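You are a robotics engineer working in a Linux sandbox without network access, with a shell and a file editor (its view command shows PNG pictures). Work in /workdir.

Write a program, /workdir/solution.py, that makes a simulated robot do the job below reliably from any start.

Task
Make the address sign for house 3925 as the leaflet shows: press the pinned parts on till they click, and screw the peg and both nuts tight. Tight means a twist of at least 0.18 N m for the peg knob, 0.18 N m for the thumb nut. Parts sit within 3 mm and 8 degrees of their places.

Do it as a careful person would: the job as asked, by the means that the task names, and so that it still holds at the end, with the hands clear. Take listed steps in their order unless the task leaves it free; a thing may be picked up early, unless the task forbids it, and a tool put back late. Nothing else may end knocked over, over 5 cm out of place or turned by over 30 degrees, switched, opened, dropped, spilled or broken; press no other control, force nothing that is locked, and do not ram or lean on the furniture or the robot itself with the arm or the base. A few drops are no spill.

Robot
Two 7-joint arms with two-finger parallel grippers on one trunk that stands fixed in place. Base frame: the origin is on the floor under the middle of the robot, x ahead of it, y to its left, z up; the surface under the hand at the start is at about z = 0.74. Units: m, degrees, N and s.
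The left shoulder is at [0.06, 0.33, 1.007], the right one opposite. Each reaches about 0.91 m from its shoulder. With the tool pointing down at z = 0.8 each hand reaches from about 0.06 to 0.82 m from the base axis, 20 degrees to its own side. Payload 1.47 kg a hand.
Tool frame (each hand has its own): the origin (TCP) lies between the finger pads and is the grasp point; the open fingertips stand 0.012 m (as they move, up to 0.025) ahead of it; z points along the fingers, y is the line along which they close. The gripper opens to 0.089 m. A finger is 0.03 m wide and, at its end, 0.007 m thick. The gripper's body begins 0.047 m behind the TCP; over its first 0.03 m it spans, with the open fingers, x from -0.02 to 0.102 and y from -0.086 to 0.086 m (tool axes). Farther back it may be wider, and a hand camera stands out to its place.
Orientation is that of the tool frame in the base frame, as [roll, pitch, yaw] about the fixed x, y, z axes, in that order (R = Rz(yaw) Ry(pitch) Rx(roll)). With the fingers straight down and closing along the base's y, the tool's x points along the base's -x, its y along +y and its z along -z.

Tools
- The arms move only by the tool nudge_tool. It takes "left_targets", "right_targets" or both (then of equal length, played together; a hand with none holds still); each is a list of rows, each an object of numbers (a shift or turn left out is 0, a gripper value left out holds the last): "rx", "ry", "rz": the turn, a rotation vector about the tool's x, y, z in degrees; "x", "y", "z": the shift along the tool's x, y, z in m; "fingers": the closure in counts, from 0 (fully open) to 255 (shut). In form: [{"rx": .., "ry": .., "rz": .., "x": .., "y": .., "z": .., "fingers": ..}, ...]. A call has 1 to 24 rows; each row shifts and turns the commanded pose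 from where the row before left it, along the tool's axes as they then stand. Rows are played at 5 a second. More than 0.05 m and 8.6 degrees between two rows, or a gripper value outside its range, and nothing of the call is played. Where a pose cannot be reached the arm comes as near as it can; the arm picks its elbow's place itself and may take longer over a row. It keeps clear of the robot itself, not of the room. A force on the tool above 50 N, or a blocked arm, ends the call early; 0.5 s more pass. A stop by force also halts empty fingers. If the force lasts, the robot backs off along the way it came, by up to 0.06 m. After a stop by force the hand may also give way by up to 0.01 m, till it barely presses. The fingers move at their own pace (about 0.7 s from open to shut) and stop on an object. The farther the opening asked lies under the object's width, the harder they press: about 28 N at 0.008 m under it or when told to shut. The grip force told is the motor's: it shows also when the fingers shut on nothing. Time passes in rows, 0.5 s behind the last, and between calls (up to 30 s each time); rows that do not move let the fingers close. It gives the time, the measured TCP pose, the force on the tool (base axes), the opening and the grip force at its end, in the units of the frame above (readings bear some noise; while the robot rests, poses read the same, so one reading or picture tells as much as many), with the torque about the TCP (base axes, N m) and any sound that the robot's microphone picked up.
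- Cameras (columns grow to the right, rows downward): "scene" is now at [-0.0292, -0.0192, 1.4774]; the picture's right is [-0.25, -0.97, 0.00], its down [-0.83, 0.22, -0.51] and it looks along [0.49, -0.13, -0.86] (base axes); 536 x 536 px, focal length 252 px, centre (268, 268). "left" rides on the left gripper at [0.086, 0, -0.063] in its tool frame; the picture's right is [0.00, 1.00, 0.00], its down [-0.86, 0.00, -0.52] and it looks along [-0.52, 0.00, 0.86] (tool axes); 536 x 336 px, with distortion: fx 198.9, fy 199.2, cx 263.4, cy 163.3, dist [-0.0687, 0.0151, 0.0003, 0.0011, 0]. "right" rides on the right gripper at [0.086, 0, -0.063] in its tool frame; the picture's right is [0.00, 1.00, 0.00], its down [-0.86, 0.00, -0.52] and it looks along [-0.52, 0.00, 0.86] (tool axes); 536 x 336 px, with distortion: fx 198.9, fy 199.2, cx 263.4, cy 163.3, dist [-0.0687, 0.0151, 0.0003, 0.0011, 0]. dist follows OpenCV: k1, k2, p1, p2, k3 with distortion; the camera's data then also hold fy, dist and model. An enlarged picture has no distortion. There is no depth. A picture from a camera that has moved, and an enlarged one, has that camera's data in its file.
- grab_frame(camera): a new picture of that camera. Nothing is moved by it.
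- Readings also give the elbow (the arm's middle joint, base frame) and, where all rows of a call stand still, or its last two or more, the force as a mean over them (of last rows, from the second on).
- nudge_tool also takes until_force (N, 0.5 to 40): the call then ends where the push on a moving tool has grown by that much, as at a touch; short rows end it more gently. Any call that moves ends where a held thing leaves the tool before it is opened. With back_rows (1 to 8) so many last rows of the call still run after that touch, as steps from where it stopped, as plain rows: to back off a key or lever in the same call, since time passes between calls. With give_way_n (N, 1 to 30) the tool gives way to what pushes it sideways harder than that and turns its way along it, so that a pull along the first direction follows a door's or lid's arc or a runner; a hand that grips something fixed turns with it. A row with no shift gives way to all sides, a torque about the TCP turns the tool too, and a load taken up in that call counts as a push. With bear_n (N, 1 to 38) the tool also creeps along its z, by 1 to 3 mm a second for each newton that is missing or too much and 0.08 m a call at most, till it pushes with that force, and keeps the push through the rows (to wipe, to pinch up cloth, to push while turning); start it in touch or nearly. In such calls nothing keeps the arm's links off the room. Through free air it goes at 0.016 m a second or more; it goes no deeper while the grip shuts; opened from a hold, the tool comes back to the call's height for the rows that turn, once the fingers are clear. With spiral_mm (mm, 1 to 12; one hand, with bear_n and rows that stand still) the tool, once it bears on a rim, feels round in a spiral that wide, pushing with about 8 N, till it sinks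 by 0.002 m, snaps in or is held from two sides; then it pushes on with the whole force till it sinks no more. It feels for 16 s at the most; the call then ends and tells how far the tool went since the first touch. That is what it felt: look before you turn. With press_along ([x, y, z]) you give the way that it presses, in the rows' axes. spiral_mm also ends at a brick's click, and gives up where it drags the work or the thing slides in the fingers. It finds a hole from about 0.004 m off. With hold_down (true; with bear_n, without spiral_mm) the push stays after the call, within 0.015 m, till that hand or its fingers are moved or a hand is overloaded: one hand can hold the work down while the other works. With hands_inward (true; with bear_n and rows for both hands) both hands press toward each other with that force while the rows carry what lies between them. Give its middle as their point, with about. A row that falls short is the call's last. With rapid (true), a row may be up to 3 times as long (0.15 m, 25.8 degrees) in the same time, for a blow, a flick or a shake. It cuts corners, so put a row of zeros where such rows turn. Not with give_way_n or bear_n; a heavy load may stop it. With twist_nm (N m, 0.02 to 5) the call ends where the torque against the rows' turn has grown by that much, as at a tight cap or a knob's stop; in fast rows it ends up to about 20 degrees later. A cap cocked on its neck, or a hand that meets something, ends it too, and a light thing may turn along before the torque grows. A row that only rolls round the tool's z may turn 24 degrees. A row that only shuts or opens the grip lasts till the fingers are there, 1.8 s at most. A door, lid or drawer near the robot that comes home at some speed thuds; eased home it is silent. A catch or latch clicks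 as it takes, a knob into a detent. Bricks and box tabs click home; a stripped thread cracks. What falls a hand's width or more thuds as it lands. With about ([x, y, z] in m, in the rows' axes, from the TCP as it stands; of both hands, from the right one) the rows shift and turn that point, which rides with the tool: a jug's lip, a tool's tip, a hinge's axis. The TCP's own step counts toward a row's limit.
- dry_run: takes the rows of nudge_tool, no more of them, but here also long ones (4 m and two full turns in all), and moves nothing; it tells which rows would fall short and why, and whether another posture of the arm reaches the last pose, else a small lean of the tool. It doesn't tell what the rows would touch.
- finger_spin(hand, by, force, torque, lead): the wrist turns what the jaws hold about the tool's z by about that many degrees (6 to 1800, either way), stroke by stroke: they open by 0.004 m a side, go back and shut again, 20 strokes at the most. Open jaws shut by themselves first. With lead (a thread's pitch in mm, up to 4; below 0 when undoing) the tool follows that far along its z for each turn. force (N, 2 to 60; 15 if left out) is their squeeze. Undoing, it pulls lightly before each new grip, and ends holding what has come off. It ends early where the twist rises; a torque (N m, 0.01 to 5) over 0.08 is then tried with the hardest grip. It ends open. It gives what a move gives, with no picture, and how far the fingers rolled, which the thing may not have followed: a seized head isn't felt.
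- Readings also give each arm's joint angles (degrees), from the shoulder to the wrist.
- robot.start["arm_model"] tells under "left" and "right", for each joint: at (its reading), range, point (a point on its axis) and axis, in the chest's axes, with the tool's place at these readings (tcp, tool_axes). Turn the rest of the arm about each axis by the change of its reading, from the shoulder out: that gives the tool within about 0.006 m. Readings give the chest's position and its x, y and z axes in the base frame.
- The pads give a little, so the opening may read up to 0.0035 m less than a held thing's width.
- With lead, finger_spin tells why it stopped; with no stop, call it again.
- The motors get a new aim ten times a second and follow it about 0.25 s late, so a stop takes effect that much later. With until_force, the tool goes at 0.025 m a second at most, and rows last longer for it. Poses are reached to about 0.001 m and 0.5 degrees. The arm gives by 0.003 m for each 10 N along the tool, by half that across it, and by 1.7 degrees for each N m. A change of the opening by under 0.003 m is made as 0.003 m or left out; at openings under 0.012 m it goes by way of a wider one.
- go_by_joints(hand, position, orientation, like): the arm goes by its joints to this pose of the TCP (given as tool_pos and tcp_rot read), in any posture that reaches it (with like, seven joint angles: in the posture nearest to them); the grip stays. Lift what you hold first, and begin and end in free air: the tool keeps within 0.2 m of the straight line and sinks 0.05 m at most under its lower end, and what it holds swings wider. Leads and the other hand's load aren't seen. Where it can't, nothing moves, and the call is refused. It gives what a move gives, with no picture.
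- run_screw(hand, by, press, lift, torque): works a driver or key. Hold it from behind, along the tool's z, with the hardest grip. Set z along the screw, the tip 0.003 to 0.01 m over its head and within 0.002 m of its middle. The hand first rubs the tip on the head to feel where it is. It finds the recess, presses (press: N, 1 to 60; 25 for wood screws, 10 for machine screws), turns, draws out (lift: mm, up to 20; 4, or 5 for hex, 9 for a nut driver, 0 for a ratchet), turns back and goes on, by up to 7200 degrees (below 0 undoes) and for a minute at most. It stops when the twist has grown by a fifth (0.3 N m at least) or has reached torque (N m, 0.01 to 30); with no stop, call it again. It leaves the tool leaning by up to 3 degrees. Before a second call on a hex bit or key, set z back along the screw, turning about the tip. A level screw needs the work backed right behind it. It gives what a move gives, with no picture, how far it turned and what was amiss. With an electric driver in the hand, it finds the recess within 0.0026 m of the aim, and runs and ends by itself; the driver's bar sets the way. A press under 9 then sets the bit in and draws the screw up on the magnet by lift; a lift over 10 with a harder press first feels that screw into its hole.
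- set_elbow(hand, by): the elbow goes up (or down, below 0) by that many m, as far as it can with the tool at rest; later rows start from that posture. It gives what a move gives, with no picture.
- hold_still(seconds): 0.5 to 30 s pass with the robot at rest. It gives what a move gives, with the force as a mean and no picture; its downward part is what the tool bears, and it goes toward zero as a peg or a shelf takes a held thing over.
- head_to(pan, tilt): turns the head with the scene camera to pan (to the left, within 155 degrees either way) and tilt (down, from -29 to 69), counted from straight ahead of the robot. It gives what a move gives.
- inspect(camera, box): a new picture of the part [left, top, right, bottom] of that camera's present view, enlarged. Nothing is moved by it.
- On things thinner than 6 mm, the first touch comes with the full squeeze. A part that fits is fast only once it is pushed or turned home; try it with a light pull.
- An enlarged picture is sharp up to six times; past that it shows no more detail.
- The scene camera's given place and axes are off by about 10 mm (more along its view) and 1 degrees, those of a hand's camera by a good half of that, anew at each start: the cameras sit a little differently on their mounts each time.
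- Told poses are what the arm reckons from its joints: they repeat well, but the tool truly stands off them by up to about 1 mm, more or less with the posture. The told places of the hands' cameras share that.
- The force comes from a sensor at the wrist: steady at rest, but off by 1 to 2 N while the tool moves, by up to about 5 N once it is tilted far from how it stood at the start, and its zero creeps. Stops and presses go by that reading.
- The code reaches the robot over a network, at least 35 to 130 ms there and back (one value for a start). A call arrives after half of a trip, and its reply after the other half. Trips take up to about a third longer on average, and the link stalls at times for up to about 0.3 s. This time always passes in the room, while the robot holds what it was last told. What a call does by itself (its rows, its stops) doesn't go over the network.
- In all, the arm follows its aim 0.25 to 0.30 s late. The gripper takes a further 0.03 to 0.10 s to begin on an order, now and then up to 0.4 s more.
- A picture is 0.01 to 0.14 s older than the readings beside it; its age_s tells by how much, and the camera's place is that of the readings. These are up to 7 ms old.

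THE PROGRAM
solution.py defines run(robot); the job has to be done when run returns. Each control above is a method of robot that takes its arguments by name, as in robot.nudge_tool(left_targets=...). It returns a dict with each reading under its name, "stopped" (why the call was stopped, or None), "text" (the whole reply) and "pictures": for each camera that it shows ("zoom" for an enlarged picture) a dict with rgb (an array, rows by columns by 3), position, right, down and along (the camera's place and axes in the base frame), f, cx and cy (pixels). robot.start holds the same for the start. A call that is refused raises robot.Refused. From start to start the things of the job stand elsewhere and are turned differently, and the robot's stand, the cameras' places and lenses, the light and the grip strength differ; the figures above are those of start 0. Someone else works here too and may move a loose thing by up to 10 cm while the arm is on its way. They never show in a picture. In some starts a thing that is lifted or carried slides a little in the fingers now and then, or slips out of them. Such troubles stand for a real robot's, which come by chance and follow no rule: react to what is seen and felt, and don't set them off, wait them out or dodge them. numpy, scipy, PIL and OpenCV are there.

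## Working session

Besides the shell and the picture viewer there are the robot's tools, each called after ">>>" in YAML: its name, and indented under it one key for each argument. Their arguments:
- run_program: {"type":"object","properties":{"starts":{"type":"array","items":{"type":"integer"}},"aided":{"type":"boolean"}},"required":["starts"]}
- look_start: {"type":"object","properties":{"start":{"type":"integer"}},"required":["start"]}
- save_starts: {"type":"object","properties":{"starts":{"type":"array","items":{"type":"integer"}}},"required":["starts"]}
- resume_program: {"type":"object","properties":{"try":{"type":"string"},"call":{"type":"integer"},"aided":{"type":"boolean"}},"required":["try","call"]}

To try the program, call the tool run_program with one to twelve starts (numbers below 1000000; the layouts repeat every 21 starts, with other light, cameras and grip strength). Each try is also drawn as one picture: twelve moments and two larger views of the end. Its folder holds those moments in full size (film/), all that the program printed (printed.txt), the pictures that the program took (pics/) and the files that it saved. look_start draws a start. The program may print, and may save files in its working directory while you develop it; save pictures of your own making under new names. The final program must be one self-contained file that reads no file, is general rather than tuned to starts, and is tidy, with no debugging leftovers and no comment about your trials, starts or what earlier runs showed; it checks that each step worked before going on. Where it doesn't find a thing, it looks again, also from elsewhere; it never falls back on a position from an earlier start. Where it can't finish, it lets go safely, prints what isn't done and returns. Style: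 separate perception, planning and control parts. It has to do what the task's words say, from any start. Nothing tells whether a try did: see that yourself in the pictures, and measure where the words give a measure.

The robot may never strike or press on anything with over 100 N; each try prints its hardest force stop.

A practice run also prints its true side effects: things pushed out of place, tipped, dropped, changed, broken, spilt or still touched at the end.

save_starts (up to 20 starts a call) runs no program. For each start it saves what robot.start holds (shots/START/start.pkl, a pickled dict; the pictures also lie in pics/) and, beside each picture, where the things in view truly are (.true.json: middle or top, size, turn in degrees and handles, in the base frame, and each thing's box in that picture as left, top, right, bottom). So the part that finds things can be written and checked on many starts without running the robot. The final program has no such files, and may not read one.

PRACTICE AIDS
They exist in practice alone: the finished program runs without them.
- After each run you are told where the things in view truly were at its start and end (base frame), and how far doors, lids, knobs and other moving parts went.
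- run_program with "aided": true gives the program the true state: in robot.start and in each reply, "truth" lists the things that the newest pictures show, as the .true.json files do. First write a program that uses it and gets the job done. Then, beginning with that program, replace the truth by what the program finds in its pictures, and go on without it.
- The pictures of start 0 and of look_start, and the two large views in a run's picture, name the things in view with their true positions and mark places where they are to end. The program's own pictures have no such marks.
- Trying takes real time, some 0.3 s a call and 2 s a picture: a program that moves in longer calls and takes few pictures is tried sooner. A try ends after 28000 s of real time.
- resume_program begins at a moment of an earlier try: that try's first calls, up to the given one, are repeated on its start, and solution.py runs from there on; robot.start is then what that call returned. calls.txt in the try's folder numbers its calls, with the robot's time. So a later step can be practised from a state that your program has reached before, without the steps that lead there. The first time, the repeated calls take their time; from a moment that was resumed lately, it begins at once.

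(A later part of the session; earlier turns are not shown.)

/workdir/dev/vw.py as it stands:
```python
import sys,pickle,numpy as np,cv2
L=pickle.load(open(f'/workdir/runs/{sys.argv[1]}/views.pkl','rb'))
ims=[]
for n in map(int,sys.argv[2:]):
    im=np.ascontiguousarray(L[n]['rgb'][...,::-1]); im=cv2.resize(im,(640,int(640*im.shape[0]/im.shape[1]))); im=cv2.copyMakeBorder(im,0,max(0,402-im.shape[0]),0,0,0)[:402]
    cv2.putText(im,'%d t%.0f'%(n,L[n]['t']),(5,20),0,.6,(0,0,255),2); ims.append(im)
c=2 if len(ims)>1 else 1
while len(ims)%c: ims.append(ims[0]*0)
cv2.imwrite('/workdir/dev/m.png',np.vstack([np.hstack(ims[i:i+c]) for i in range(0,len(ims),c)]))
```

>>> run_program:
  starts: [3,20,26,27,28,29,30,31,32,33,35,38]

```text
start 3: the program ran to its end; ended at 3098 s after 1301 calls; force stops 0; side effects: none; picture: runs/016_start3/film.png
truly, at the start (base frame, m): lantern ornament middle [0.513, 0.255, 0.765], turned -52.0 degrees; hanger batten middle [0.373, 0.206, 0.76], turned -30.0 degrees; planter frame middle [0.603, -0.57, 0.787], turned 34.0 degrees; planter slat middle [0.413, -0.218, 0.759], turned 15.0 degrees; planter slat middle [0.412, -0.465, 0.759], turned 0.0 degrees; digit five middle [0.459, 0.046, 0.76], turned -132.0 degrees; digit three middle [0.489, -0.059, 0.76], turned -160.0 degrees; digit two middle [0.485, -0.134, 0.76], turned -90.0 degrees; digit nine middle [0.485, -0.231, 0.76], turned -90.0 degrees; wooden daisy middle [0.482, -0.325, 0.762], turned -90.0 degrees; wooden daisy middle [0.482, -0.405, 0.762], turned -90.0 degrees; wooden daisy middle [0.487, -0.518, 0.762], turned 87.0 degrees; peg knob middle [0.374, 0.06, 0.771], turned 176.0 degrees; thumb nut middle [0.369, -0.032, 0.764], turned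 -79.0 degrees; thumb nut middle [0.516, 0.14, 0.764], turned 14.0 degrees; project board middle [0.54, -0.13, 0.751], turned -90.0 degrees
truly, at the end (base frame, m): lantern ornament middle [0.513, 0.255, 0.765], turned -52.0 degrees; hanger batten middle [0.373, 0.206, 0.76], turned -30.0 degrees; planter frame middle [0.626, -0.394, 0.799], turned -90.0 degrees; planter slat middle [0.626, -0.373, 0.828], turned 90.0 degrees; planter slat middle [0.626, -0.415, 0.828], turned 90.0 degrees; digit five middle [0.494, 0.036, 0.775], turned -90.0 degrees; digit three middle [0.627, -0.007, 0.773], turned -90.0 degrees; digit two middle [0.626, -0.155, 0.773], turned -90.0 degrees; digit nine middle [0.626, -0.081, 0.773], turned -90.0 degrees; wooden daisy middle [0.626, -0.295, 0.774], turned -90.0 degrees; wooden daisy middle [0.675, -0.312, 0.774], turned -89.0 degrees; wooden daisy middle [0.577, -0.312, 0.774], turned 90.0 degrees; peg knob middle [0.399, 0.125, 0.767], turned -163.0 degrees; thumb nut middle [0.369, -0.032, 0.764], turned -79.0 degrees; thumb nut middle [0.49, 0.156, 0.764], turned -30.0 degrees
sabotage digit five it is not in the fingers
digit five: it was not found
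digit five: it was not found
digit five: it was not found
digit five: it was not found
digit five: it was not found
digit five: it was not found
digit five: it was not found
digit five: it was not found
digit five: it was not found
digit five: it was not found
digit five: it was not found
digit five: it was not found
digit five: it was not found
digit five: it was not found
Not done: digit five, lantern, peg knob, hanger batten, near thumb nut, far thumb nut.
sim 3098 s, real 4245 s

start 20: the program ran to its end; ended at 1093 s after 417 calls; force stops 0; side effects: none; picture: runs/016_start20/film.png
truly, at the start (base frame, m): lantern ornament middle [0.39, 0.329, 0.765], turned -90.0 degrees; hanger batten middle [0.292, 0.421, 0.76], turned -13.0 degrees; planter frame middle [0.563, -0.399, 0.787], turned -113.0 degrees; planter slat middle [0.288, -0.114, 0.759], turned -31.0 degrees; planter slat middle [0.302, -0.288, 0.759], turned -3.0 degrees; digit five middle [0.343, 0.2, 0.76], turned 0.0 degrees; digit three middle [0.392, 0.102, 0.76], turned 94.0 degrees; digit two middle [0.385, 0.016, 0.76], turned -90.0 degrees; digit nine middle [0.385, -0.081, 0.76], turned -90.0 degrees; wooden daisy middle [0.4, -0.153, 0.762], turned -172.0 degrees; wooden daisy middle [0.382, -0.255, 0.762], turned -90.0 degrees; wooden daisy middle [0.42, -0.442, 0.747], turned -87.0 degrees; peg knob middle [0.268, 0.219, 0.771], turned 138.0 degrees; thumb nut middle [0.279, 0.116, 0.764], turned -107.0 degrees; thumb nut middle [0.279, 0.02, 0.764], turned 147.0 degrees; project board middle [0.44, 0.02, 0.751], turned -90.0 degrees
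truly, at the end (base frame, m): lantern ornament middle [0.526, 0.231, 0.777], turned -90.0 degrees; hanger batten middle [0.525, 0.328, 0.772], turned -90.0 degrees; planter frame middle [0.525, -0.244, 0.799], turned -90.0 degrees; planter slat middle [0.525, -0.223, 0.828], turned -90.0 degrees; planter slat middle [0.525, -0.265, 0.828], turned -90.0 degrees; digit five middle [0.526, -0.079, 0.773], turned -90.0 degrees; digit three middle [0.526, 0.142, 0.773], turned -90.0 degrees; digit two middle [0.525, -0.006, 0.773], turned -90.0 degrees; digit nine middle [0.525, 0.068, 0.773], turned -90.0 degrees; wooden daisy middle [0.525, -0.145, 0.774], turned -162.0 degrees; wooden daisy middle [0.574, -0.162, 0.774], turned -53.0 degrees; wooden daisy middle [0.476, -0.162, 0.774], turned -90.0 degrees; peg knob middle [0.525, 0.268, 0.789], turned -58.0 degrees; thumb nut middle [0.577, 0.312, 0.786], turned 70.0 degrees; thumb nut middle [0.473, 0.312, 0.786], turned -34.0 degrees
The sign is complete.
sim 1093 s, real 2202 s

start 26: the program ran to its end; ended at 1456 s after 551 calls; force stops 0; side effects: none; picture: runs/016_start26/film.png
truly, at the start (base frame, m): lantern ornament middle [0.54, 0.279, 0.765], turned -90.0 degrees; hanger batten middle [0.461, 0.27, 0.76], turned -180.0 degrees; planter frame middle [0.702, -0.45, 0.787], turned -8.0 degrees; planter slat middle [0.462, -0.18, 0.759], turned 0.0 degrees; planter slat middle [0.445, -0.436, 0.759], turned -147.0 degrees; digit five middle [0.536, 0.16, 0.76], turned -90.0 degrees; digit three middle [0.553, 0.07, 0.76], turned 121.0 degrees; digit two middle [0.496, -0.064, 0.76], turned 5.0 degrees; digit nine middle [0.535, -0.131, 0.76], turned -90.0 degrees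; wooden daisy middle [0.532, -0.225, 0.762], turned -90.0 degrees; wooden daisy middle [0.511, -0.313, 0.762], turned 163.0 degrees; wooden daisy middle [0.54, -0.483, 0.756], turned 167.0 degrees; peg knob middle [0.462, 0.13, 0.771], turned -90.0 degrees; thumb nut middle [0.462, 0.06, 0.764], turned -90.0 degrees; thumb nut middle [0.419, -0.011, 0.764], turned -160.0 degrees; project board middle [0.59, -0.03, 0.751], turned -90.0 degrees
truly, at the end (base frame, m): lantern ornament middle [0.675, 0.181, 0.777], turned -90.0 degrees; hanger batten middle [0.675, 0.278, 0.772], turned -90.0 degrees; planter frame middle [0.676, -0.294, 0.799], turned -90.0 degrees; planter slat middle [0.676, -0.273, 0.828], turned -90.0 degrees; planter slat middle [0.676, -0.315, 0.828], turned -90.0 degrees; digit five middle [0.676, -0.129, 0.773], turned -90.0 degrees; digit three middle [0.676, 0.093, 0.773], turned -90.0 degrees; digit two middle [0.675, -0.055, 0.773], turned -90.0 degrees; digit nine middle [0.675, 0.019, 0.773], turned -90.0 degrees; wooden daisy middle [0.676, -0.195, 0.774], turned -91.0 degrees; wooden daisy middle [0.725, -0.212, 0.774], turned 162.0 degrees; wooden daisy middle [0.627, -0.212, 0.774], turned 162.0 degrees; peg knob middle [0.675, 0.218, 0.789], turned 77.0 degrees; thumb nut middle [0.727, 0.262, 0.786], turned -27.0 degrees; thumb nut middle [0.623, 0.262, 0.786], turned -61.0 degrees
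hanger batten: it needs a closer look
far thumb nut: it is not in the fingers
The sign is complete.
sim 1456 s, real 2789 s

start 27: the program ran to its end; ended at 1297 s after 504 calls; force stops 0; side effects: none; picture: runs/016_start27/film.png
truly, at the start (base frame, m): lantern ornament middle [0.379, 0.335, 0.765], turned -64.0 degrees; hanger batten middle [0.275, 0.288, 0.76], turned 4.0 degrees; planter frame middle [0.553, -0.483, 0.785], turned -73.0 degrees; planter slat middle [0.312, -0.18, 0.759], turned 0.0 degrees; planter slat middle [0.288, -0.417, 0.759], turned -29.0 degrees; digit five middle [0.37, 0.139, 0.76], turned -13.0 degrees; digit three middle [0.386, 0.063, 0.76], turned -90.0 degrees; digit two middle [0.373, -0.008, 0.76], turned -2.0 degrees; digit nine middle [0.385, -0.131, 0.76], turned -90.0 degrees; wooden daisy middle [0.393, -0.214, 0.762], turned 51.0 degrees; wooden daisy middle [0.352, -0.301, 0.762], turned 92.0 degrees; wooden daisy middle [0.388, -0.369, 0.762], turned 21.0 degrees; peg knob middle [0.294, 0.129, 0.771], turned -75.0 degrees; thumb nut middle [0.398, 0.244, 0.764], turned -92.0 degrees; thumb nut middle [0.3, -0.018, 0.764], turned 82.0 degrees; project board middle [0.44, -0.03, 0.751], turned -90.0 degrees
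truly, at the end (base frame, m): lantern ornament middle [0.525, 0.183, 0.777], turned -90.0 degrees; hanger batten middle [0.524, 0.28, 0.772], turned -90.0 degrees; planter frame middle [0.525, -0.293, 0.799], turned -90.0 degrees; planter slat middle [0.525, -0.272, 0.828], turned -90.0 degrees; planter slat middle [0.525, -0.314, 0.828], turned -90.0 degrees; digit five middle [0.526, -0.128, 0.773], turned -90.0 degrees; digit three middle [0.525, 0.094, 0.773], turned -90.0 degrees; digit two middle [0.525, -0.054, 0.773], turned -90.0 degrees; digit nine middle [0.525, 0.02, 0.773], turned -90.0 degrees; wooden daisy middle [0.525, -0.194, 0.774], turned 54.0 degrees; wooden daisy middle [0.574, -0.211, 0.774], turned 90.0 degrees; wooden daisy middle [0.476, -0.211, 0.774], turned 18.0 degrees; peg knob middle [0.524, 0.219, 0.789], turned 96.0 degrees; thumb nut middle [0.576, 0.263, 0.786], turned 72.0 degrees; thumb nut middle [0.472, 0.263, 0.786], turned 140.0 degrees
peg knob: it needs a closer look
The sign is complete.
sim 1297 s, real 2626 s

start 28: the program ran to its end; ended at 1258 s after 479 calls; force stops 0; side effects: none; picture: runs/016_start28/film.png
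truly, at the start (base frame, m): lantern ornament middle [0.391, 0.172, 0.765], turned -104.0 degrees; hanger batten middle [0.28, 0.274, 0.76], turned -168.0 degrees; planter frame middle [0.556, -0.463, 0.787], turned -22.0 degrees; planter slat middle [0.312, -0.18, 0.759], turned 0.0 degrees; planter slat middle [0.312, -0.365, 0.759], turned 0.0 degrees; digit five middle [0.283, 0.145, 0.76], turned 24.0 degrees; digit three middle [0.396, 0.073, 0.76], turned 10.0 degrees; digit two middle [0.385, -0.034, 0.76], turned -90.0 degrees; digit nine middle [0.389, -0.119, 0.76], turned -116.0 degrees; wooden daisy middle [0.374, -0.242, 0.762], turned 125.0 degrees; wooden daisy middle [0.382, -0.305, 0.762], turned -90.0 degrees; wooden daisy middle [0.387, -0.368, 0.762], turned -162.0 degrees; peg knob middle [0.276, 0.075, 0.771], turned -110.0 degrees; thumb nut middle [0.278, -0.061, 0.764], turned -115.0 degrees; thumb nut middle [0.269, -0.137, 0.764], turned 174.0 degrees; address plank middle [0.525, -0.025, 0.769], turned -90.0 degrees
truly, at the end (base frame, m): lantern ornament middle [0.525, 0.182, 0.777], turned -90.0 degrees; hanger batten middle [0.524, 0.279, 0.772], turned -90.0 degrees; planter frame middle [0.526, -0.293, 0.799], turned -90.0 degrees; planter slat middle [0.526, -0.272, 0.828], turned -90.0 degrees; planter slat middle [0.526, -0.314, 0.828], turned -90.0 degrees; digit five middle [0.526, -0.128, 0.773], turned -90.0 degrees; digit three middle [0.525, 0.094, 0.773], turned -90.0 degrees; digit two middle [0.525, -0.054, 0.773], turned -90.0 degrees; digit nine middle [0.525, 0.02, 0.773], turned -90.0 degrees; wooden daisy middle [0.525, -0.194, 0.774], turned 126.0 degrees; wooden daisy middle [0.574, -0.211, 0.774],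 turned -90.0 degrees; wooden daisy middle [0.476, -0.211, 0.774], turned -162.0 degrees; peg knob middle [0.524, 0.219, 0.789], turned 84.0 degrees; thumb nut middle [0.472, 0.263, 0.786], turned 49.0 degrees; thumb nut middle [0.576, 0.263, 0.786], turned -24.0 degrees
hanger batten: it is not in the fingers
The sign is complete.
sim 1258 s, real 2431 s

start 29: the program ran to its end; ended at 1940 s after 743 calls; force stops 0; side effects: none; picture: runs/016_start29/film.png
truly, at the start (base frame, m): lantern ornament middle [0.54, 0.379, 0.765], turned -90.0 degrees; hanger batten middle [0.455, 0.415, 0.76], turned 165.0 degrees; planter frame middle [0.653, -0.361, 0.787], turned 113.0 degrees; planter slat middle [0.454, -0.054, 0.759], turned 16.0 degrees; planter slat middle [0.422, -0.319, 0.759], turned 167.0 degrees; digit five middle [0.531, 0.287, 0.76], turned 22.0 degrees; digit three middle [0.536, 0.163, 0.76], turned -90.0 degrees; digit two middle [0.535, 0.066, 0.76], turned -90.0 degrees; digit nine middle [0.549, -0.019, 0.76], turned -12.0 degrees; wooden daisy middle [0.532, -0.125, 0.762], turned -90.0 degrees; wooden daisy middle [0.532, -0.205, 0.762], turned -90.0 degrees; wooden daisy middle [0.524, -0.31, 0.762], turned -143.0 degrees; peg knob middle [0.407, 0.113, 0.756], turned 18.0 degrees; thumb nut middle [0.404, 0.171, 0.753], turned -78.0 degrees; thumb nut middle [0.461, 0.2, 0.764], turned -145.0 degrees; project board middle [0.59, 0.07, 0.751], turned -90.0 degrees
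truly, at the end (base frame, m): lantern ornament middle [0.675, 0.282, 0.777], turned -90.0 degrees; hanger batten middle [0.673, 0.379, 0.772], turned -89.0 degrees; planter frame middle [0.676, -0.194, 0.799], turned -90.0 degrees; planter slat middle [0.676, -0.173, 0.828], turned 90.0 degrees; planter slat middle [0.676, -0.215, 0.828], turned 90.0 degrees; digit five middle [0.676, -0.029, 0.773], turned -90.0 degrees; digit three middle [0.676, 0.193, 0.773], turned -90.0 degrees; digit two middle [0.675, 0.045, 0.773], turned -90.0 degrees; digit nine middle [0.675, 0.119, 0.773], turned -90.0 degrees; wooden daisy middle [0.676, -0.095, 0.774], turned -90.0 degrees; wooden daisy middle [0.725, -0.111, 0.774], turned -54.0 degrees; wooden daisy middle [0.627, -0.112, 0.774], turned -126.0 degrees; peg knob middle [0.674, 0.318, 0.789], turned -175.0 degrees; thumb nut middle [0.726, 0.363, 0.786], turned 71.0 degrees; thumb nut middle [0.622, 0.362, 0.786], turned 39.0 degrees
upper slat: it is no longer where it was
hanger batten: it has been moved
The sign is complete.
sim 1940 s, real 3212 s

start 30: the program ran to its end; ended at 1357 s after 540 calls; force stops 0; side effects: none; picture: runs/016_start30/film.png
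truly, at the start (base frame, m): lantern ornament middle [0.49, 0.229, 0.765], turned -90.0 degrees; hanger batten middle [0.411, 0.22, 0.76], turned -180.0 degrees; planter frame middle [0.65, -0.531, 0.786], turned 31.0 degrees; planter slat middle [0.398, -0.244, 0.759], turned -10.0 degrees; planter slat middle [0.411, -0.498, 0.759], turned 163.0 degrees; digit five middle [0.486, 0.11, 0.76], turned -90.0 degrees; digit three middle [0.486, 0.013, 0.76], turned -90.0 degrees; digit two middle [0.485, -0.084, 0.76], turned -90.0 degrees; digit nine middle [0.474, -0.165, 0.76], turned 104.0 degrees; wooden daisy middle [0.465, -0.259, 0.762], turned -100.0 degrees; wooden daisy middle [0.482, -0.355, 0.762], turned -90.0 degrees; wooden daisy middle [0.538, -0.541, 0.747], turned -110.0 degrees; peg knob middle [0.371, 0.085, 0.771], turned 20.0 degrees; thumb nut middle [0.368, -0.085, 0.764], turned -178.0 degrees; thumb nut middle [0.37, -0.022, 0.764], turned 46.0 degrees; project board middle [0.54, -0.08, 0.751], turned -90.0 degrees
truly, at the end (base frame, m): lantern ornament middle [0.625, 0.133, 0.777], turned -90.0 degrees; hanger batten middle [0.625, 0.23, 0.772], turned -89.0 degrees; planter frame middle [0.626, -0.343, 0.799], turned -90.0 degrees; planter slat middle [0.626, -0.322, 0.828], turned -90.0 degrees; planter slat middle [0.626, -0.364, 0.828], turned 90.0 degrees; digit five middle [0.626, -0.178, 0.773], turned -90.0 degrees; digit three middle [0.626, 0.044, 0.773], turned -90.0 degrees; digit two middle [0.625, -0.104, 0.773], turned -90.0 degrees; digit nine middle [0.625, -0.03, 0.773], turned -90.0 degrees; wooden daisy middle [0.626, -0.244, 0.774], turned -126.0 degrees; wooden daisy middle [0.675, -0.261, 0.774], turned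 -54.0 degrees; wooden daisy middle [0.577, -0.261, 0.774], turned -126.0 degrees; peg knob middle [0.624, 0.169, 0.789], turned -167.0 degrees; thumb nut middle [0.572, 0.213, 0.786], turned -14.0 degrees; thumb nut middle [0.676, 0.213, 0.786], turned -155.0 degrees
pink daisy: it is not in the fingers
hanger batten: it has been moved
hanger batten: it needs a closer look
The sign is complete.
sim 1357 s, real 2621 s

start 31: the program ran to its end; ended at 1061 s after 399 calls; force stops 0; side effects: none; picture: runs/016_start31/film.png
truly, at the start (base frame, m): lantern ornament middle [0.512, 0.293, 0.765], turned 70.0 degrees; hanger batten middle [0.411, 0.22, 0.76], turned -180.0 degrees; planter frame middle [0.599, -0.487, 0.787], turned 107.0 degrees; planter slat middle [0.388, -0.223, 0.759], turned -17.0 degrees; planter slat middle [0.412, -0.415, 0.759], turned 0.0 degrees; digit five middle [0.493, 0.123, 0.76], turned -112.0 degrees; digit three middle [0.486, 0.013, 0.76], turned -90.0 degrees; digit two middle [0.485, -0.084, 0.76], turned -90.0 degrees; digit nine middle [0.485, -0.181, 0.76], turned -90.0 degrees; wooden daisy middle [0.482, -0.275, 0.762], turned -90.0 degrees; wooden daisy middle [0.498, -0.36, 0.762], turned 168.0 degrees; wooden daisy middle [0.467, -0.495, 0.762], turned 25.0 degrees; peg knob middle [0.374, 0.108, 0.771], turned 142.0 degrees; thumb nut middle [0.432, 0.037, 0.764], turned -105.0 degrees; thumb nut middle [0.42, -0.011, 0.764], turned -149.0 degrees; project board middle [0.54, -0.08, 0.751], turned -90.0 degrees
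truly, at the end (base frame, m): lantern ornament middle [0.625, 0.133, 0.777], turned -90.0 degrees; hanger batten middle [0.624, 0.229, 0.772], turned -89.0 degrees; planter frame middle [0.626, -0.343, 0.799], turned -90.0 degrees; planter slat middle [0.626, -0.322, 0.828], turned -90.0 degrees; planter slat middle [0.626, -0.364, 0.828], turned 90.0 degrees; digit five middle [0.626, -0.178, 0.773], turned -90.0 degrees; digit three middle [0.625, 0.044, 0.773], turned -90.0 degrees; digit two middle [0.625, -0.104, 0.773], turned -90.0 degrees; digit nine middle [0.625, -0.03, 0.773], turned -90.0 degrees; wooden daisy middle [0.626, -0.244, 0.774], turned -90.0 degrees; wooden daisy middle [0.675, -0.261, 0.774], turned -161.0 degrees; wooden daisy middle [0.577, -0.261, 0.774], turned 18.0 degrees; peg knob middle [0.624, 0.169, 0.789], turned -60.0 degrees; thumb nut middle [0.676, 0.213, 0.786], turned 61.0 degrees; thumb nut middle [0.572, 0.213, 0.786], turned 19.0 degrees
The sign is complete.
sim 1061 s, real 2228 s

start 32: the program ran to its end; ended at 1489 s after 592 calls; force stops 0; side effects: none; picture: runs/016_start32/film.png
truly, at the start (base frame, m): lantern ornament middle [0.54, 0.279, 0.765], turned -90.0 degrees; hanger batten middle [0.461, 0.27, 0.76], turned -180.0 degrees; planter frame middle [0.677, -0.433, 0.787], turned -33.0 degrees; planter slat middle [0.462, -0.18, 0.759], turned 0.0 degrees; planter slat middle [0.425, -0.437, 0.759], turned 167.0 degrees; digit five middle [0.536, 0.16, 0.76], turned -90.0 degrees; digit three middle [0.505, 0.079, 0.76], turned -128.0 degrees; digit two middle [0.522, -0.045, 0.76], turned -78.0 degrees; digit nine middle [0.535, -0.131, 0.76], turned -90.0 degrees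; wooden daisy middle [0.559, -0.218, 0.762], turned 65.0 degrees; wooden daisy middle [0.532, -0.305, 0.762], turned -90.0 degrees; wooden daisy middle [0.499, -0.482, 0.756], turned -147.0 degrees; peg knob middle [0.416, 0.093, 0.771], turned -92.0 degrees; thumb nut middle [0.404, -0.079, 0.752], turned 94.0 degrees; thumb nut middle [0.427, 0.039, 0.764], turned 124.0 degrees; project board middle [0.59, -0.03, 0.751], turned -90.0 degrees
truly, at the end (base frame, m): lantern ornament middle [0.675, 0.183, 0.777], turned -90.0 degrees; hanger batten middle [0.675, 0.279, 0.772], turned -90.0 degrees; planter frame middle [0.676, -0.293, 0.799], turned -90.0 degrees; planter slat middle [0.676, -0.272, 0.828], turned -90.0 degrees; planter slat middle [0.676, -0.314, 0.828], turned 90.0 degrees; digit five middle [0.676, -0.128, 0.773], turned -90.0 degrees; digit three middle [0.675, 0.094, 0.773], turned -90.0 degrees; digit two middle [0.675, -0.054, 0.773], turned -90.0 degrees; digit nine middle [0.675, 0.02, 0.773], turned -90.0 degrees; wooden daisy middle [0.675, -0.194, 0.774], turned 54.0 degrees; wooden daisy middle [0.725, -0.211, 0.774], turned -54.0 degrees; wooden daisy middle [0.627, -0.211, 0.774], turned -162.0 degrees; peg knob middle [0.674, 0.219, 0.789], turned 71.0 degrees; thumb nut middle [0.726, 0.263, 0.786], turned -87.0 degrees; thumb nut middle [0.622, 0.263, 0.786], turned -31.0 degrees
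planter frame: it needs a closer look
digit five: it is not in the fingers
hanger batten: it has been moved
The sign is complete.
sim 1489 s, real 2671 s

start 33: the program ran to its end; ended at 1224 s after 482 calls; force stops 0; side effects: none; picture: runs/016_start33/film.png
truly, at the start (base frame, m): lantern ornament middle [0.559, 0.394, 0.765], turned 101.0 degrees; hanger batten middle [0.461, 0.32, 0.76], turned -180.0 degrees; planter frame middle [0.697, -0.38, 0.787], turned -119.0 degrees; planter slat middle [0.462, -0.13, 0.759], turned 0.0 degrees; planter slat middle [0.432, -0.3, 0.759], turned 23.0 degrees; digit five middle [0.536, 0.21, 0.76], turned -90.0 degrees; digit three middle [0.546, 0.116, 0.76], turned -3.0 degrees; digit two middle [0.5, 0.035, 0.76], turned 56.0 degrees; digit nine middle [0.516, -0.072, 0.76], turned -100.0 degrees; wooden daisy middle [0.532, -0.175, 0.762], turned -90.0 degrees; wooden daisy middle [0.517, -0.25, 0.762], turned -155.0 degrees; wooden daisy middle [0.518, -0.395, 0.762], turned -1.0 degrees; peg knob middle [0.479, 0.169, 0.771], turned -84.0 degrees; thumb nut middle [0.416, 0.015, 0.764], turned 29.0 degrees; thumb nut middle [0.417, 0.081, 0.764], turned 8.0 degrees; project board middle [0.59, 0.02, 0.751], turned -90.0 degrees
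truly, at the end (base frame, m): lantern ornament middle [0.675, 0.232, 0.777], turned -90.0 degrees; hanger batten middle [0.675, 0.329, 0.772], turned -90.0 degrees; planter frame middle [0.676, -0.244, 0.799], turned -90.0 degrees; planter slat middle [0.676, -0.223, 0.828], turned -90.0 degrees; planter slat middle [0.676, -0.265, 0.828], turned 90.0 degrees; digit five middle [0.676, -0.079, 0.773], turned -90.0 degrees; digit three middle [0.675, 0.143, 0.773], turned -90.0 degrees; digit two middle [0.675, -0.005, 0.773], turned -90.0 degrees; digit nine middle [0.675, 0.069, 0.773], turned -90.0 degrees; wooden daisy middle [0.676, -0.145, 0.774], turned -90.0 degrees; wooden daisy middle [0.725, -0.161, 0.774], turned -161.0 degrees; wooden daisy middle [0.627, -0.162, 0.774], turned -18.0 degrees; peg knob middle [0.674, 0.268, 0.789], turned 76.0 degrees; thumb nut middle [0.726, 0.313, 0.786], turned -163.0 degrees; thumb nut middle [0.622, 0.312, 0.786], turned 175.0 degrees
upper slat: something is in the way of the fingers
hanger batten: it has been moved
The sign is complete.
sim 1224 s, real 2413 s

start 35: the program ran to its end; ended at 1549 s after 596 calls; force stops 0; side effects: none; picture: runs/016_start35/film.png
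truly, at the start (base frame, m): lantern ornament middle [0.44, 0.229, 0.765], turned -90.0 degrees; hanger batten middle [0.361, 0.22, 0.76], turned -180.0 degrees; planter frame middle [0.59, -0.536, 0.785], turned 0.0 degrees; planter slat middle [0.362, -0.23, 0.759], turned 0.0 degrees; planter slat middle [0.353, -0.446, 0.759], turned -15.0 degrees; digit five middle [0.436, 0.11, 0.76], turned -90.0 degrees; digit three middle [0.417, 0.003, 0.76], turned -85.0 degrees; digit two middle [0.439, -0.095, 0.76], turned -19.0 degrees; digit nine middle [0.435, -0.181, 0.76], turned -90.0 degrees; wooden daisy middle [0.432, -0.275, 0.762], turned -90.0 degrees; wooden daisy middle [0.432, -0.355, 0.762], turned -90.0 degrees; wooden daisy middle [0.57, -0.414, 0.762], turned -176.0 degrees; peg knob middle [0.318, 0.005, 0.771], turned 11.0 degrees; thumb nut middle [0.354, 0.089, 0.764], turned -2.0 degrees; thumb nut middle [0.319, -0.052, 0.764], turned -6.0 degrees; project board middle [0.49, -0.08, 0.751], turned -90.0 degrees
truly, at the end (base frame, m): lantern ornament middle [0.575, 0.132, 0.777], turned -90.0 degrees; hanger batten middle [0.574, 0.228, 0.772], turned -90.0 degrees; planter frame middle [0.575, -0.344, 0.799], turned -90.0 degrees; planter slat middle [0.575, -0.323, 0.828], turned 90.0 degrees; planter slat middle [0.575, -0.365, 0.828], turned -90.0 degrees; digit five middle [0.575, -0.179, 0.773], turned -90.0 degrees; digit three middle [0.575, 0.043, 0.773], turned -90.0 degrees; digit two middle [0.575, -0.106, 0.773], turned -90.0 degrees; digit nine middle [0.575, -0.032, 0.773], turned -90.0 degrees; wooden daisy middle [0.575, -0.245, 0.774], turned -91.0 degrees; wooden daisy middle [0.624, -0.262, 0.774], turned -54.0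 degrees; wooden daisy middle [0.526, -0.262, 0.774], turned 164.0 degrees; peg knob middle [0.574, 0.168, 0.789], turned 180.0 degrees; thumb nut middle [0.626, 0.212, 0.786], turned 165.0 degrees; thumb nut middle [0.522, 0.212, 0.786], turned 154.0 degrees
upper slat: something is in the way of the fingers
hanger batten: it has been moved
The sign is complete.
sim 1549 s, real 2882 s

start 38: the program ran to its end; ended at 1223 s after 468 calls; force stops 0; side effects: none; picture: runs/016_start38/film.png
truly, at the start (base frame, m): lantern ornament middle [0.44, 0.179, 0.765], turned -90.0 degrees; hanger batten middle [0.361, 0.17, 0.76], turned -180.0 degrees; planter frame middle [0.585, -0.583, 0.785], turned -152.0 degrees; planter slat middle [0.362, -0.28, 0.759], turned 0.0 degrees; planter slat middle [0.362, -0.465, 0.759], turned 0.0 degrees; digit five middle [0.436, 0.06, 0.76], turned -90.0 degrees; digit three middle [0.436, -0.037, 0.76], turned -90.0 degrees; digit two middle [0.435, -0.134, 0.76], turned -90.0 degrees; digit nine middle [0.435, -0.231, 0.76], turned -90.0 degrees; wooden daisy middle [0.432, -0.325, 0.762], turned -90.0 degrees; wooden daisy middle [0.432, -0.395, 0.762], turned 32.0 degrees; wooden daisy middle [0.449, -0.567, 0.762], turned -119.0 degrees; peg knob middle [0.328, 0.039, 0.771], turned 141.0 degrees; thumb nut middle [0.332, -0.016, 0.764], turned -159.0 degrees; thumb nut middle [0.333, -0.108, 0.764], turned 8.0 degrees; project board middle [0.49, -0.13, 0.751], turned -90.0 degrees
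truly, at the end (base frame, m): lantern ornament middle [0.575, 0.083, 0.777], turned -90.0 degrees; hanger batten middle [0.575, 0.178, 0.772], turned -90.0 degrees; planter frame middle [0.576, -0.393, 0.799], turned -90.0 degrees; planter slat middle [0.576, -0.372, 0.828], turned -90.0 degrees; planter slat middle [0.576, -0.414, 0.828], turned 90.0 degrees; digit five middle [0.576, -0.228, 0.773], turned -90.0 degrees; digit three middle [0.576, -0.006, 0.773], turned -90.0 degrees; digit two middle [0.576, -0.155, 0.773], turned -90.0 degrees; digit nine middle [0.575, -0.08, 0.773], turned -90.0 degrees; wooden daisy middle [0.576, -0.294, 0.774], turned -89.0 degrees; wooden daisy middle [0.625, -0.311, 0.774], turned 54.0 degrees; wooden daisy middle [0.527, -0.311, 0.774], turned -126.0 degrees; peg knob middle [0.575, 0.119, 0.789], turned -50.0 degrees; thumb nut middle [0.627, 0.163, 0.786], turned -8.0 degrees; thumb nut middle [0.523, 0.163, 0.786], turned 167.0 degrees
The sign is complete.
sim 1222 s, real 2362 s
```

```bash
cd /workdir; cp -r src dev/src_016; sed -n '/examine near/,/not found/p' runs/016_start3/trace.txt | grep -E 'examine|MOVE|picked|!!|left the|note (digit five|peg|near)' | cut -c1-190 | head -60; ls runs/016_start29/film runs/016_start29/pics | head -20
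```

```text
[ 154]    examine near thumb nut [12, 13, 14] 0.77 (516.3 140.3 753.9) h6.4 t0.6
[ 154] MOVE near thumb nut aside left cost 65.0 slant 35/61 from (516.2 140.4 772.6) h0.0 t180.0 to (485.7 147.6 769.2) h120.1 t84.0
[ 189]    picked gap 26.3 j [  6.  28.   3. 114.  40.  56.  46.]
[ 222]    examine near thumb nut [15, 16, 17] 0.70 (499.7 160.3 768.9) h134.6 t90.0
[ 222] MOVE near thumb nut aside left cost 16.3 slant 55/35 from (490.8 144.7 768.9) h-13.9 t90.0 to (490.1 155.2 756.5) h0.1 t0.0
[ 259]    picked gap 25.9 j [  -1.   39.    1.  104.   46.   78. -147.]
[ 290]    examine peg knob [18, 19, 20] 0.72 (373.9 60.1 754.3) h22.1 t0.8
[ 290] MOVE peg knob aside right cost 43.1 slant 52/62 from (374.1 60.1 800.6) h0.0 t180.0 to (432.8 107.8 763.4) h-59.9 t66.0
[ 333]    picked gap 26.6 j [ 62.  23.   9. 128. -81.  54. -36.]
[ 368]    examine digit five [21, 22, 23] 0.85 (459.1 46.3 755.0) h-42.1 t0.1
[ 368] MOVE digit five aside right cost 66.9 slant 35/61 from (459.2 46.3 765.6) h0.0 t180.0 to (449.8 35.1 775.5) h0.1 t84.0
[ 407]    picked gap 63.7 j [28. 37.  4. 99. 36. 60. 50.]
[ 411]       right (442.7 37.7 831.6) h167.5 t150.8 gap 52.9 [ 0.1 -0.2 -0.4] stopped in row 13 (right hand): the held thing left the tool; the commanded pose is now the measured one
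[ 411] !! sabotage digit five it is not in the fingers
[ 434]    note digit five 0.52 True (477.9 30.5 754.4) h-20.5 t0.2
[ 434]    note near thumb nut 0.58 False (369.3 -32.3 755.2) h14.0 t2.4
[ 434]    note peg knob 0.29 True (326.7 129.2 739.3) h4.9 t0.6
[ 481]    examine digit five [28, 29, 30] 0.78 (478.4 30.8 755.0) h-20.0 t0.3
[ 481] MOVE digit five aside right cost 66.8 slant 35/61 from (478.4 30.8 765.6) h0.0 t180.0 to (484.8 35.2 775.5) h0.1 t84.0
[ 512]    picked gap 63.7 j [29. 48.  2. 80. 25. 78. 39.]
[ 543]    note near thumb nut 0.54 False (368.7 -32.6 754.7) h10.8 t2.4
[ 543]    note digit five 0.18 True (518.9 13.2 754.4) h94.9 t0.9
[ 543]    note peg knob 0.30 True (405.6 120.4 749.2) h11.4 t1.7
[ 595]    examine planter frame [35, 36, 37] 0.67 (602.8 -569.5 754.9) h124.1 t0.3
[ 595] MOVE planter frame final right cost 4.3 slant 0/0 from (602.8 -569.5 754.9) h124.1 t0.3 to (624.9 -393.7 766.4) h0.1 t0.0
[ 624]    picked gap 7.9 j [ -22.   37.    2.   92.   -2.   51. -144.]
[ 646] MOVE lower slat final right cost 3.4 slant 0/0 from (411.7 -465.5 754.9) h90.1 t0.2 to (624.9 -414.7 821.9) h-179.9 t0.0
[ 661]    picked gap 25.9 j [-20.   4.  -1. 148.   0.  28.  69.]
[ 681] MOVE upper slat final right cost 5.4 slant 0/0 from (412.5 -218.2 754.4) h105.1 t0.2 to (624.8 -372.7 821.9) h-179.9 t0.0
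[ 696]    picked gap 25.9 j [ 15.   3.   2. 150.   1.  27.  91.]
[ 716] MOVE yellow daisy final right cost 3.4 slant 1/0 from (487.0 -518.2 755.1) h32.8 t0.6 to (575.7 -311.8 766.4) h36.1 t0.0
[ 730]    picked gap 40.3 j [-24.  17.   0. 129.   0.  33.  34.]
[ 743] MOVE orange daisy final right cost 3.5 slant 1/0 from (482.0 -405.0 755.7) h0.1 t1.3 to (673.7 -311.6 766.4) h0.1 t0.0
[ 760]    picked gap 40.3 j [-12.  12.   2. 138.  -1.  31. -63.]
[ 780] MOVE pink daisy final right cost 5.0 slant 1/0 from (481.9 -325.2 754.7) h0.1 t0.6 to (624.7 -294.7 766.4) h0.1 t0.0
[ 785]       right (674.9 -311.0 867.4) h18.0 t179.7 gap 0.0 [0.  0.  0.2] stopped in row 3 (right hand): the held thing left the tool; the commanded pose is now the measured one
[ 797]    picked gap 40.3 j [ -1.  11.   2. 138.  -1.  31. -17.]
[ 817] MOVE digit three final right cost 5.4 slant 0/0 from (489.1 -58.0 754.8) h-70.1 t0.4 to (624.2 -6.7 766.4) h0.1 t0.0
[ 832]    picked gap 40.0 j [ 31.  22.   1. 122.  -0.  36.  13.]
[ 845] MOVE digit nine final right cost 3.3 slant 0/0 from (484.8 -231.0 754.8) h-0.4 t0.1 to (624.3 -80.7 766.4) h0.1 t0.0
[ 859]    picked gap 40.7 j [ 10.  13.   3. 136.  -1.  32. -76.]
[ 872] MOVE digit two final right cost 3.3 slant 0/0 from (484.7 -134.0 754.9) h0.2 t0.1 to (624.5 -154.7 766.4) h0.1 t0.0
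[ 886]    picked gap 39.2 j [ 25.  18.   0. 128.  -0.  34. -65.]
[ 925]    note near thumb nut 0.46 False (368.9 -32.2 755.0) h11.2 t1.4
[ 925]    note digit five 0.23 False (580.3 -456.7 749.0) h-171.3 t15.8
[ 925]    note peg knob 0.31 True (407.2 121.4 748.5) h-4.8 t2.4
[ 973]    examine digit five [60, 61, 62] 0.00 None
[1010]    examine digit five [63, 64, 65] 0.23 (632.0 -39.0 782.2) h179.5 t31.7
[1042]    examine digit five [66, 67, 68] 0.00 None
[1042] !! digit five: it was not found
runs/016_start29/film:
00_0s.png
01_29s.png
02_80s.png
03_153s.png
04_236s.png
05_354s.png
06_571s.png
07_833s.png
08_1106s.png
09_1317s.png
10_1642s.png
11_1940s.png

runs/016_start29/pics:
000_left.json
000_left.png
000_right.json
000_right.png
000_scene.json
```

View /workdir/runs/016_start29/film.png

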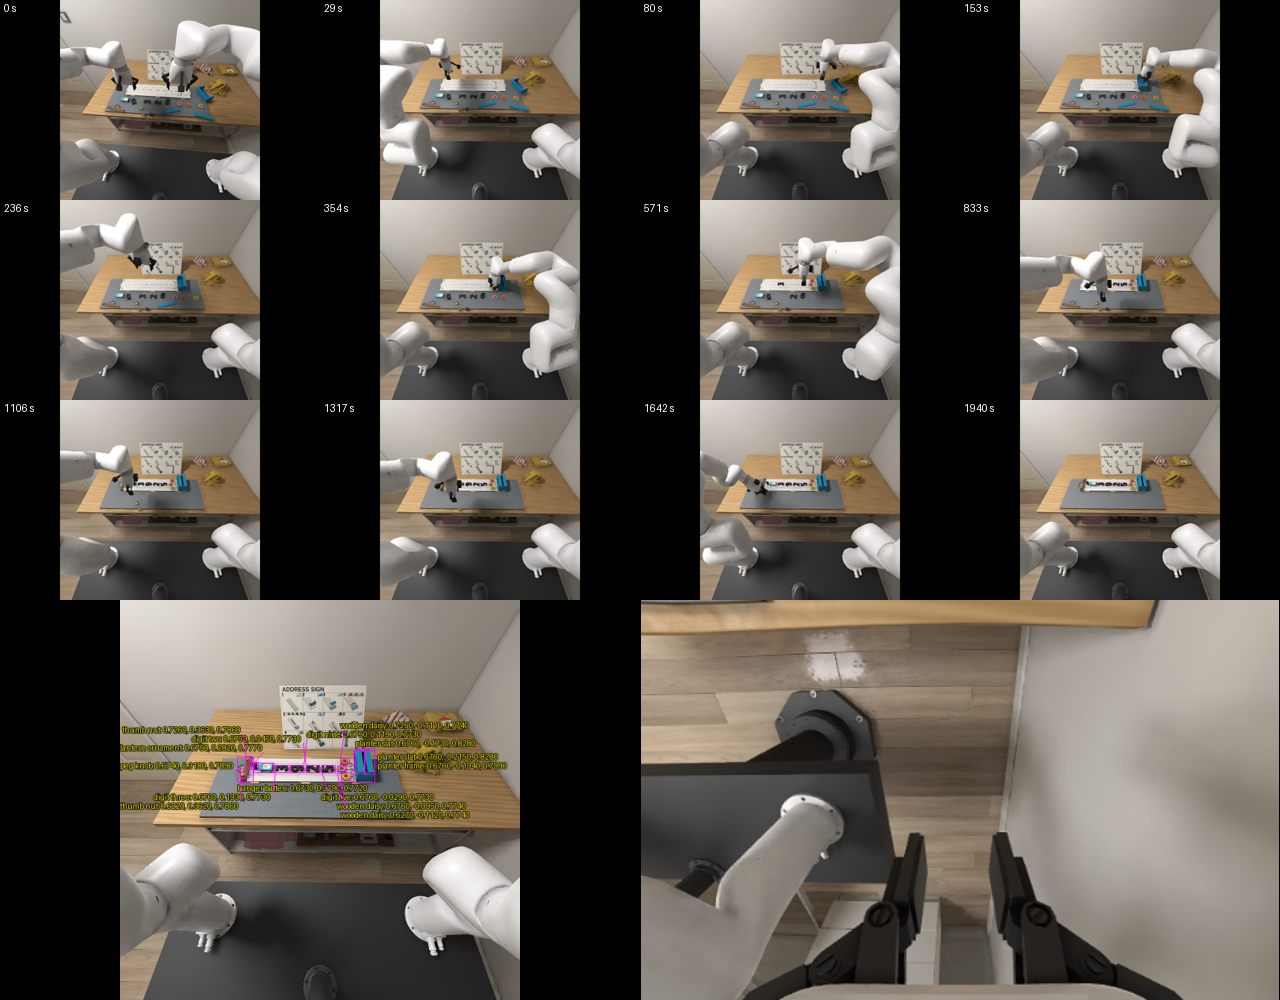

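```bash
cd /workdir; for s in 29 30 32 33 35; do echo == $s; grep -E 'batten' runs/016_start$s/trace.txt | cut -c1-170; done; echo; grep -h -E 'torque|twist' runs/016_start29/trace.txt | cut -c1-260 | head -12; for d in runs/016_start*; do echo $d snaps $(grep -c 'heard: snap' $d/trace.txt) tight $(grep -c 'rose to the torque' $d/trace.txt) other: $(grep -o 'heard: [a-z ,]*' $d/trace.txt | grep -v snap | sort | uniq -c | tr '\n' ' '); done
```

```text
== 29
[ 102]    note hanger batten 0.44 True (439.7 417.4 754.6) h-104.3 t0.5
[ 236]    note hanger batten 0.60 True (439.7 417.5 754.9) h75.5 t0.6
[1014] MOVE hanger batten final left cost 5.3 slant 1/0 from (439.7 417.5 754.9) h75.5 t0.6 to (675.4 361.0 767.1) h0.2 t0.0
[1024]    note hanger batten 0.72 True (439.7 418.3 755.9) h-104.3 t0.3
[1024] !! hanger batten: it has been moved
[1024] MOVE hanger batten final left cost 5.5 slant 0/0 from (439.7 418.3 755.9) h-104.3 t0.3 to (675.4 361.0 767.1) h0.2 t0.0
== 30
[ 100]    note hanger batten 0.48 True (394.0 219.8 755.4) h-89.8 t0.5
[ 378]    note hanger batten 0.50 True (394.1 219.7 755.0) h90.0 t0.6
[ 852] MOVE hanger batten final left cost 5.4 slant 1/0 from (394.1 219.7 755.0) h90.0 t0.6 to (624.2 212.2 766.8) h0.1 t0.0
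[ 863]    note hanger batten 0.76 True (394.4 220.4 755.7) h-89.9 t0.5
[ 863] !! hanger batten: it has been moved
[ 863] MOVE hanger batten final left cost 5.4 slant 1/0 from (394.4 220.4 755.7) h-89.9 t0.5 to (624.2 212.2 766.8) h0.1 t0.0
[ 875] !! hanger batten: it needs a closer look
[ 897]    examine hanger batten [55, 56, 57] 0.61 (394.4 220.3 754.8) h-89.8 t0.5
[ 897] MOVE hanger batten final left cost 5.4 slant 0/0 from (394.5 220.3 754.8) h-89.8 t0.0 to (624.2 212.2 766.8) h0.1 t0.0
== 32
[ 101]    note hanger batten 0.51 True (444.8 269.9 756.2) h-89.9 t0.6
[ 617]    note hanger batten 0.60 True (444.6 269.8 754.6) h90.1 t1.2
[ 963] MOVE hanger batten final left cost 5.4 slant 1/0 from (444.6 269.8 754.6) h90.1 t1.2 to (675.0 262.2 767.0) h0.1 t0.0
[ 974]    note hanger batten 0.71 True (445.3 270.1 756.0) h-89.9 t0.4
[ 974] !! hanger batten: it has been moved
[ 974] MOVE hanger batten final left cost 5.4 slant 0/0 from (445.3 270.1 756.0) h-89.9 t0.4 to (675.0 262.2 767.0) h0.1 t0.0
== 33
[ 101]    note hanger batten 0.50 True (444.4 320.0 755.2) h-89.7 t0.4
[ 227]    note hanger batten 0.55 True (445.2 320.0 756.6) h89.9 t1.7
[ 775] MOVE hanger batten final left cost 5.5 slant 2/0 from (445.2 320.0 756.6) h89.9 t1.7 to (674.8 312.6 766.9) h0.1 t0.0
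[ 786]    note hanger batten 0.79 True (444.9 320.4 755.8) h-89.9 t0.8
[ 786] !! hanger batten: it has been moved
[ 786] MOVE hanger batten final left cost 5.4 slant 1/0 from (444.9 320.4 755.8) h-89.9 t0.8 to (674.8 312.6 766.9) h0.1 t0.0
== 35
[ 105]    note hanger batten 0.56 True (345.5 219.4 755.1) h-89.9 t0.2
[ 277]    note hanger batten 0.63 True (344.9 219.7 753.6) h90.1 t0.5
[1072] MOVE hanger batten final left cost 5.4 slant 1/0 from (344.9 219.7 753.6) h90.1 t0.5 to (575.4 212.2 765.8) h0.1 t0.0
[1083]    note hanger batten 0.78 True (345.3 220.1 754.1) h-89.9 t0.7
[1083] !! hanger batten: it has been moved
[1083] MOVE hanger batten final left cost 5.4 slant 1/0 from (345.3 220.1 754.1) h-89.9 t0.7 to (575.4 212.2 765.8) h0.1 t0.0

[1011]       left (676.1 317.0 819.3) h-51.9 t179.7 gap 39.6 [-1.3  0.  -0.7] fingers rolled: 183.0 | strokes: 4 | stopped: the twist at the wrist rose to the torque asked for
[1271]       left (624.2 361.6 807.9) h-156.1 t179.9 gap 39.1 [-1.8  0.1 -0.3] fingers rolled: 31.0 | strokes: 2 | stopped: the twist at the wrist rose to the torque asked for
[1932]       left (726.5 361.3 808.3) h47.7 t179.6 gap 39.6 [-1.8  0.   0.5] fingers rolled: 63.0 | strokes: 3 | stopped: the twist at the wrist rose to the torque asked for
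runs/016_start20 snaps 10 tight 3 other:
runs/016_start26 snaps 10 tight 3 other:
runs/016_start27 snaps 10 tight 3 other:
runs/016_start28 snaps 10 tight 3 other:
runs/016_start29 snaps 10 tight 3 other:
runs/016_start3 snaps 9 tight 0 other:
runs/016_start30 snaps 10 tight 3 other:
runs/016_start31 snaps 10 tight 3 other:
runs/016_start32 snaps 10 tight 3 other:
runs/016_start33 snaps 10 tight 3 other:
runs/016_start35 snaps 10 tight 3 other:
runs/016_start38 snaps 10 tight 3 other:
```

```bash
cd /workdir/dev; python3 vw.py 016_start3 56 57 58 59; grep -E 'examine digit five' ../runs/016_start3/trace.txt | cut -c1-120 | head -30
```

```text
[ 368]    examine digit five [21, 22, 23] 0.85 (459.1 46.3 755.0) h-42.1 t0.1
[ 481]    examine digit five [28, 29, 30] 0.78 (478.4 30.8 755.0) h-20.0 t0.3
[ 973]    examine digit five [60, 61, 62] 0.00 None
[1010]    examine digit five [63, 64, 65] 0.23 (632.0 -39.0 782.2) h179.5 t31.7
[1042]    examine digit five [66, 67, 68] 0.00 None
[1120]    examine digit five [73, 74, 75] 0.14 (314.3 38.9 743.5) h-6.2 t2.3
[1160]    examine digit five [76, 77, 78] 0.21 (391.5 106.7 765.0) h-44.6 t171.3
[1203]    examine digit five [79, 80, 81] 0.00 None
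[1291]    examine digit five [86, 87, 88] 0.00 None
[1323]    examine digit five [89, 90, 91] 0.00 None
[1356]    examine digit five [92, 93, 94] 0.23 (631.3 -40.4 787.3) h168.6 t62.1
[1436]    examine digit five [99, 100, 101] 0.00 None
[1474]    examine digit five [102, 103, 104] 0.00 None
[1505]    examine digit five [105, 106, 107] 0.22 (632.1 -38.6 781.8) h-179.7 t32.7
[1588]    examine digit five [112, 113, 114] 0.14 (315.8 35.3 738.6) h-176.3 t2.2
[1626]    examine digit five [115, 116, 117] 0.20 (396.6 107.9 770.3) h-43.4 t163.0
[1666]    examine digit five [118, 119, 120] 0.26 (627.2 -63.2 782.4) h-176.0 t14.6
[1755]    examine digit five [125, 126, 127] 0.15 (312.2 -71.7 763.6) h-177.8 t175.2
[1796]    examine digit five [128, 129, 130] 0.00 None
[1833]    examine digit five [131, 132, 133] 0.00 None
[1912]    examine digit five [138, 139, 140] 0.00 None
[1948]    examine digit five [141, 142, 143] 0.00 None
[1988]    examine digit five [144, 145, 146] 0.00 None
[2065]    examine digit five [151, 152, 153] 0.14 (313.3 38.7 743.6) h-7.2 t1.0
[2105]    examine digit five [154, 155, 156] 0.00 None
[2144]    examine digit five [157, 158, 159] 0.23 (629.9 -37.9 780.6) h178.3 t17.4
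[2230]    examine digit five [164, 165, 166] 0.00 None
[2264]    examine digit five [167, 168, 169] 0.00 None
[2297]    examine digit five [170, 171, 172] 0.23 (630.6 -36.7 778.9) h178.9 t23.4
[2383]    examine digit five [177, 178, 179] 0.00 None
```

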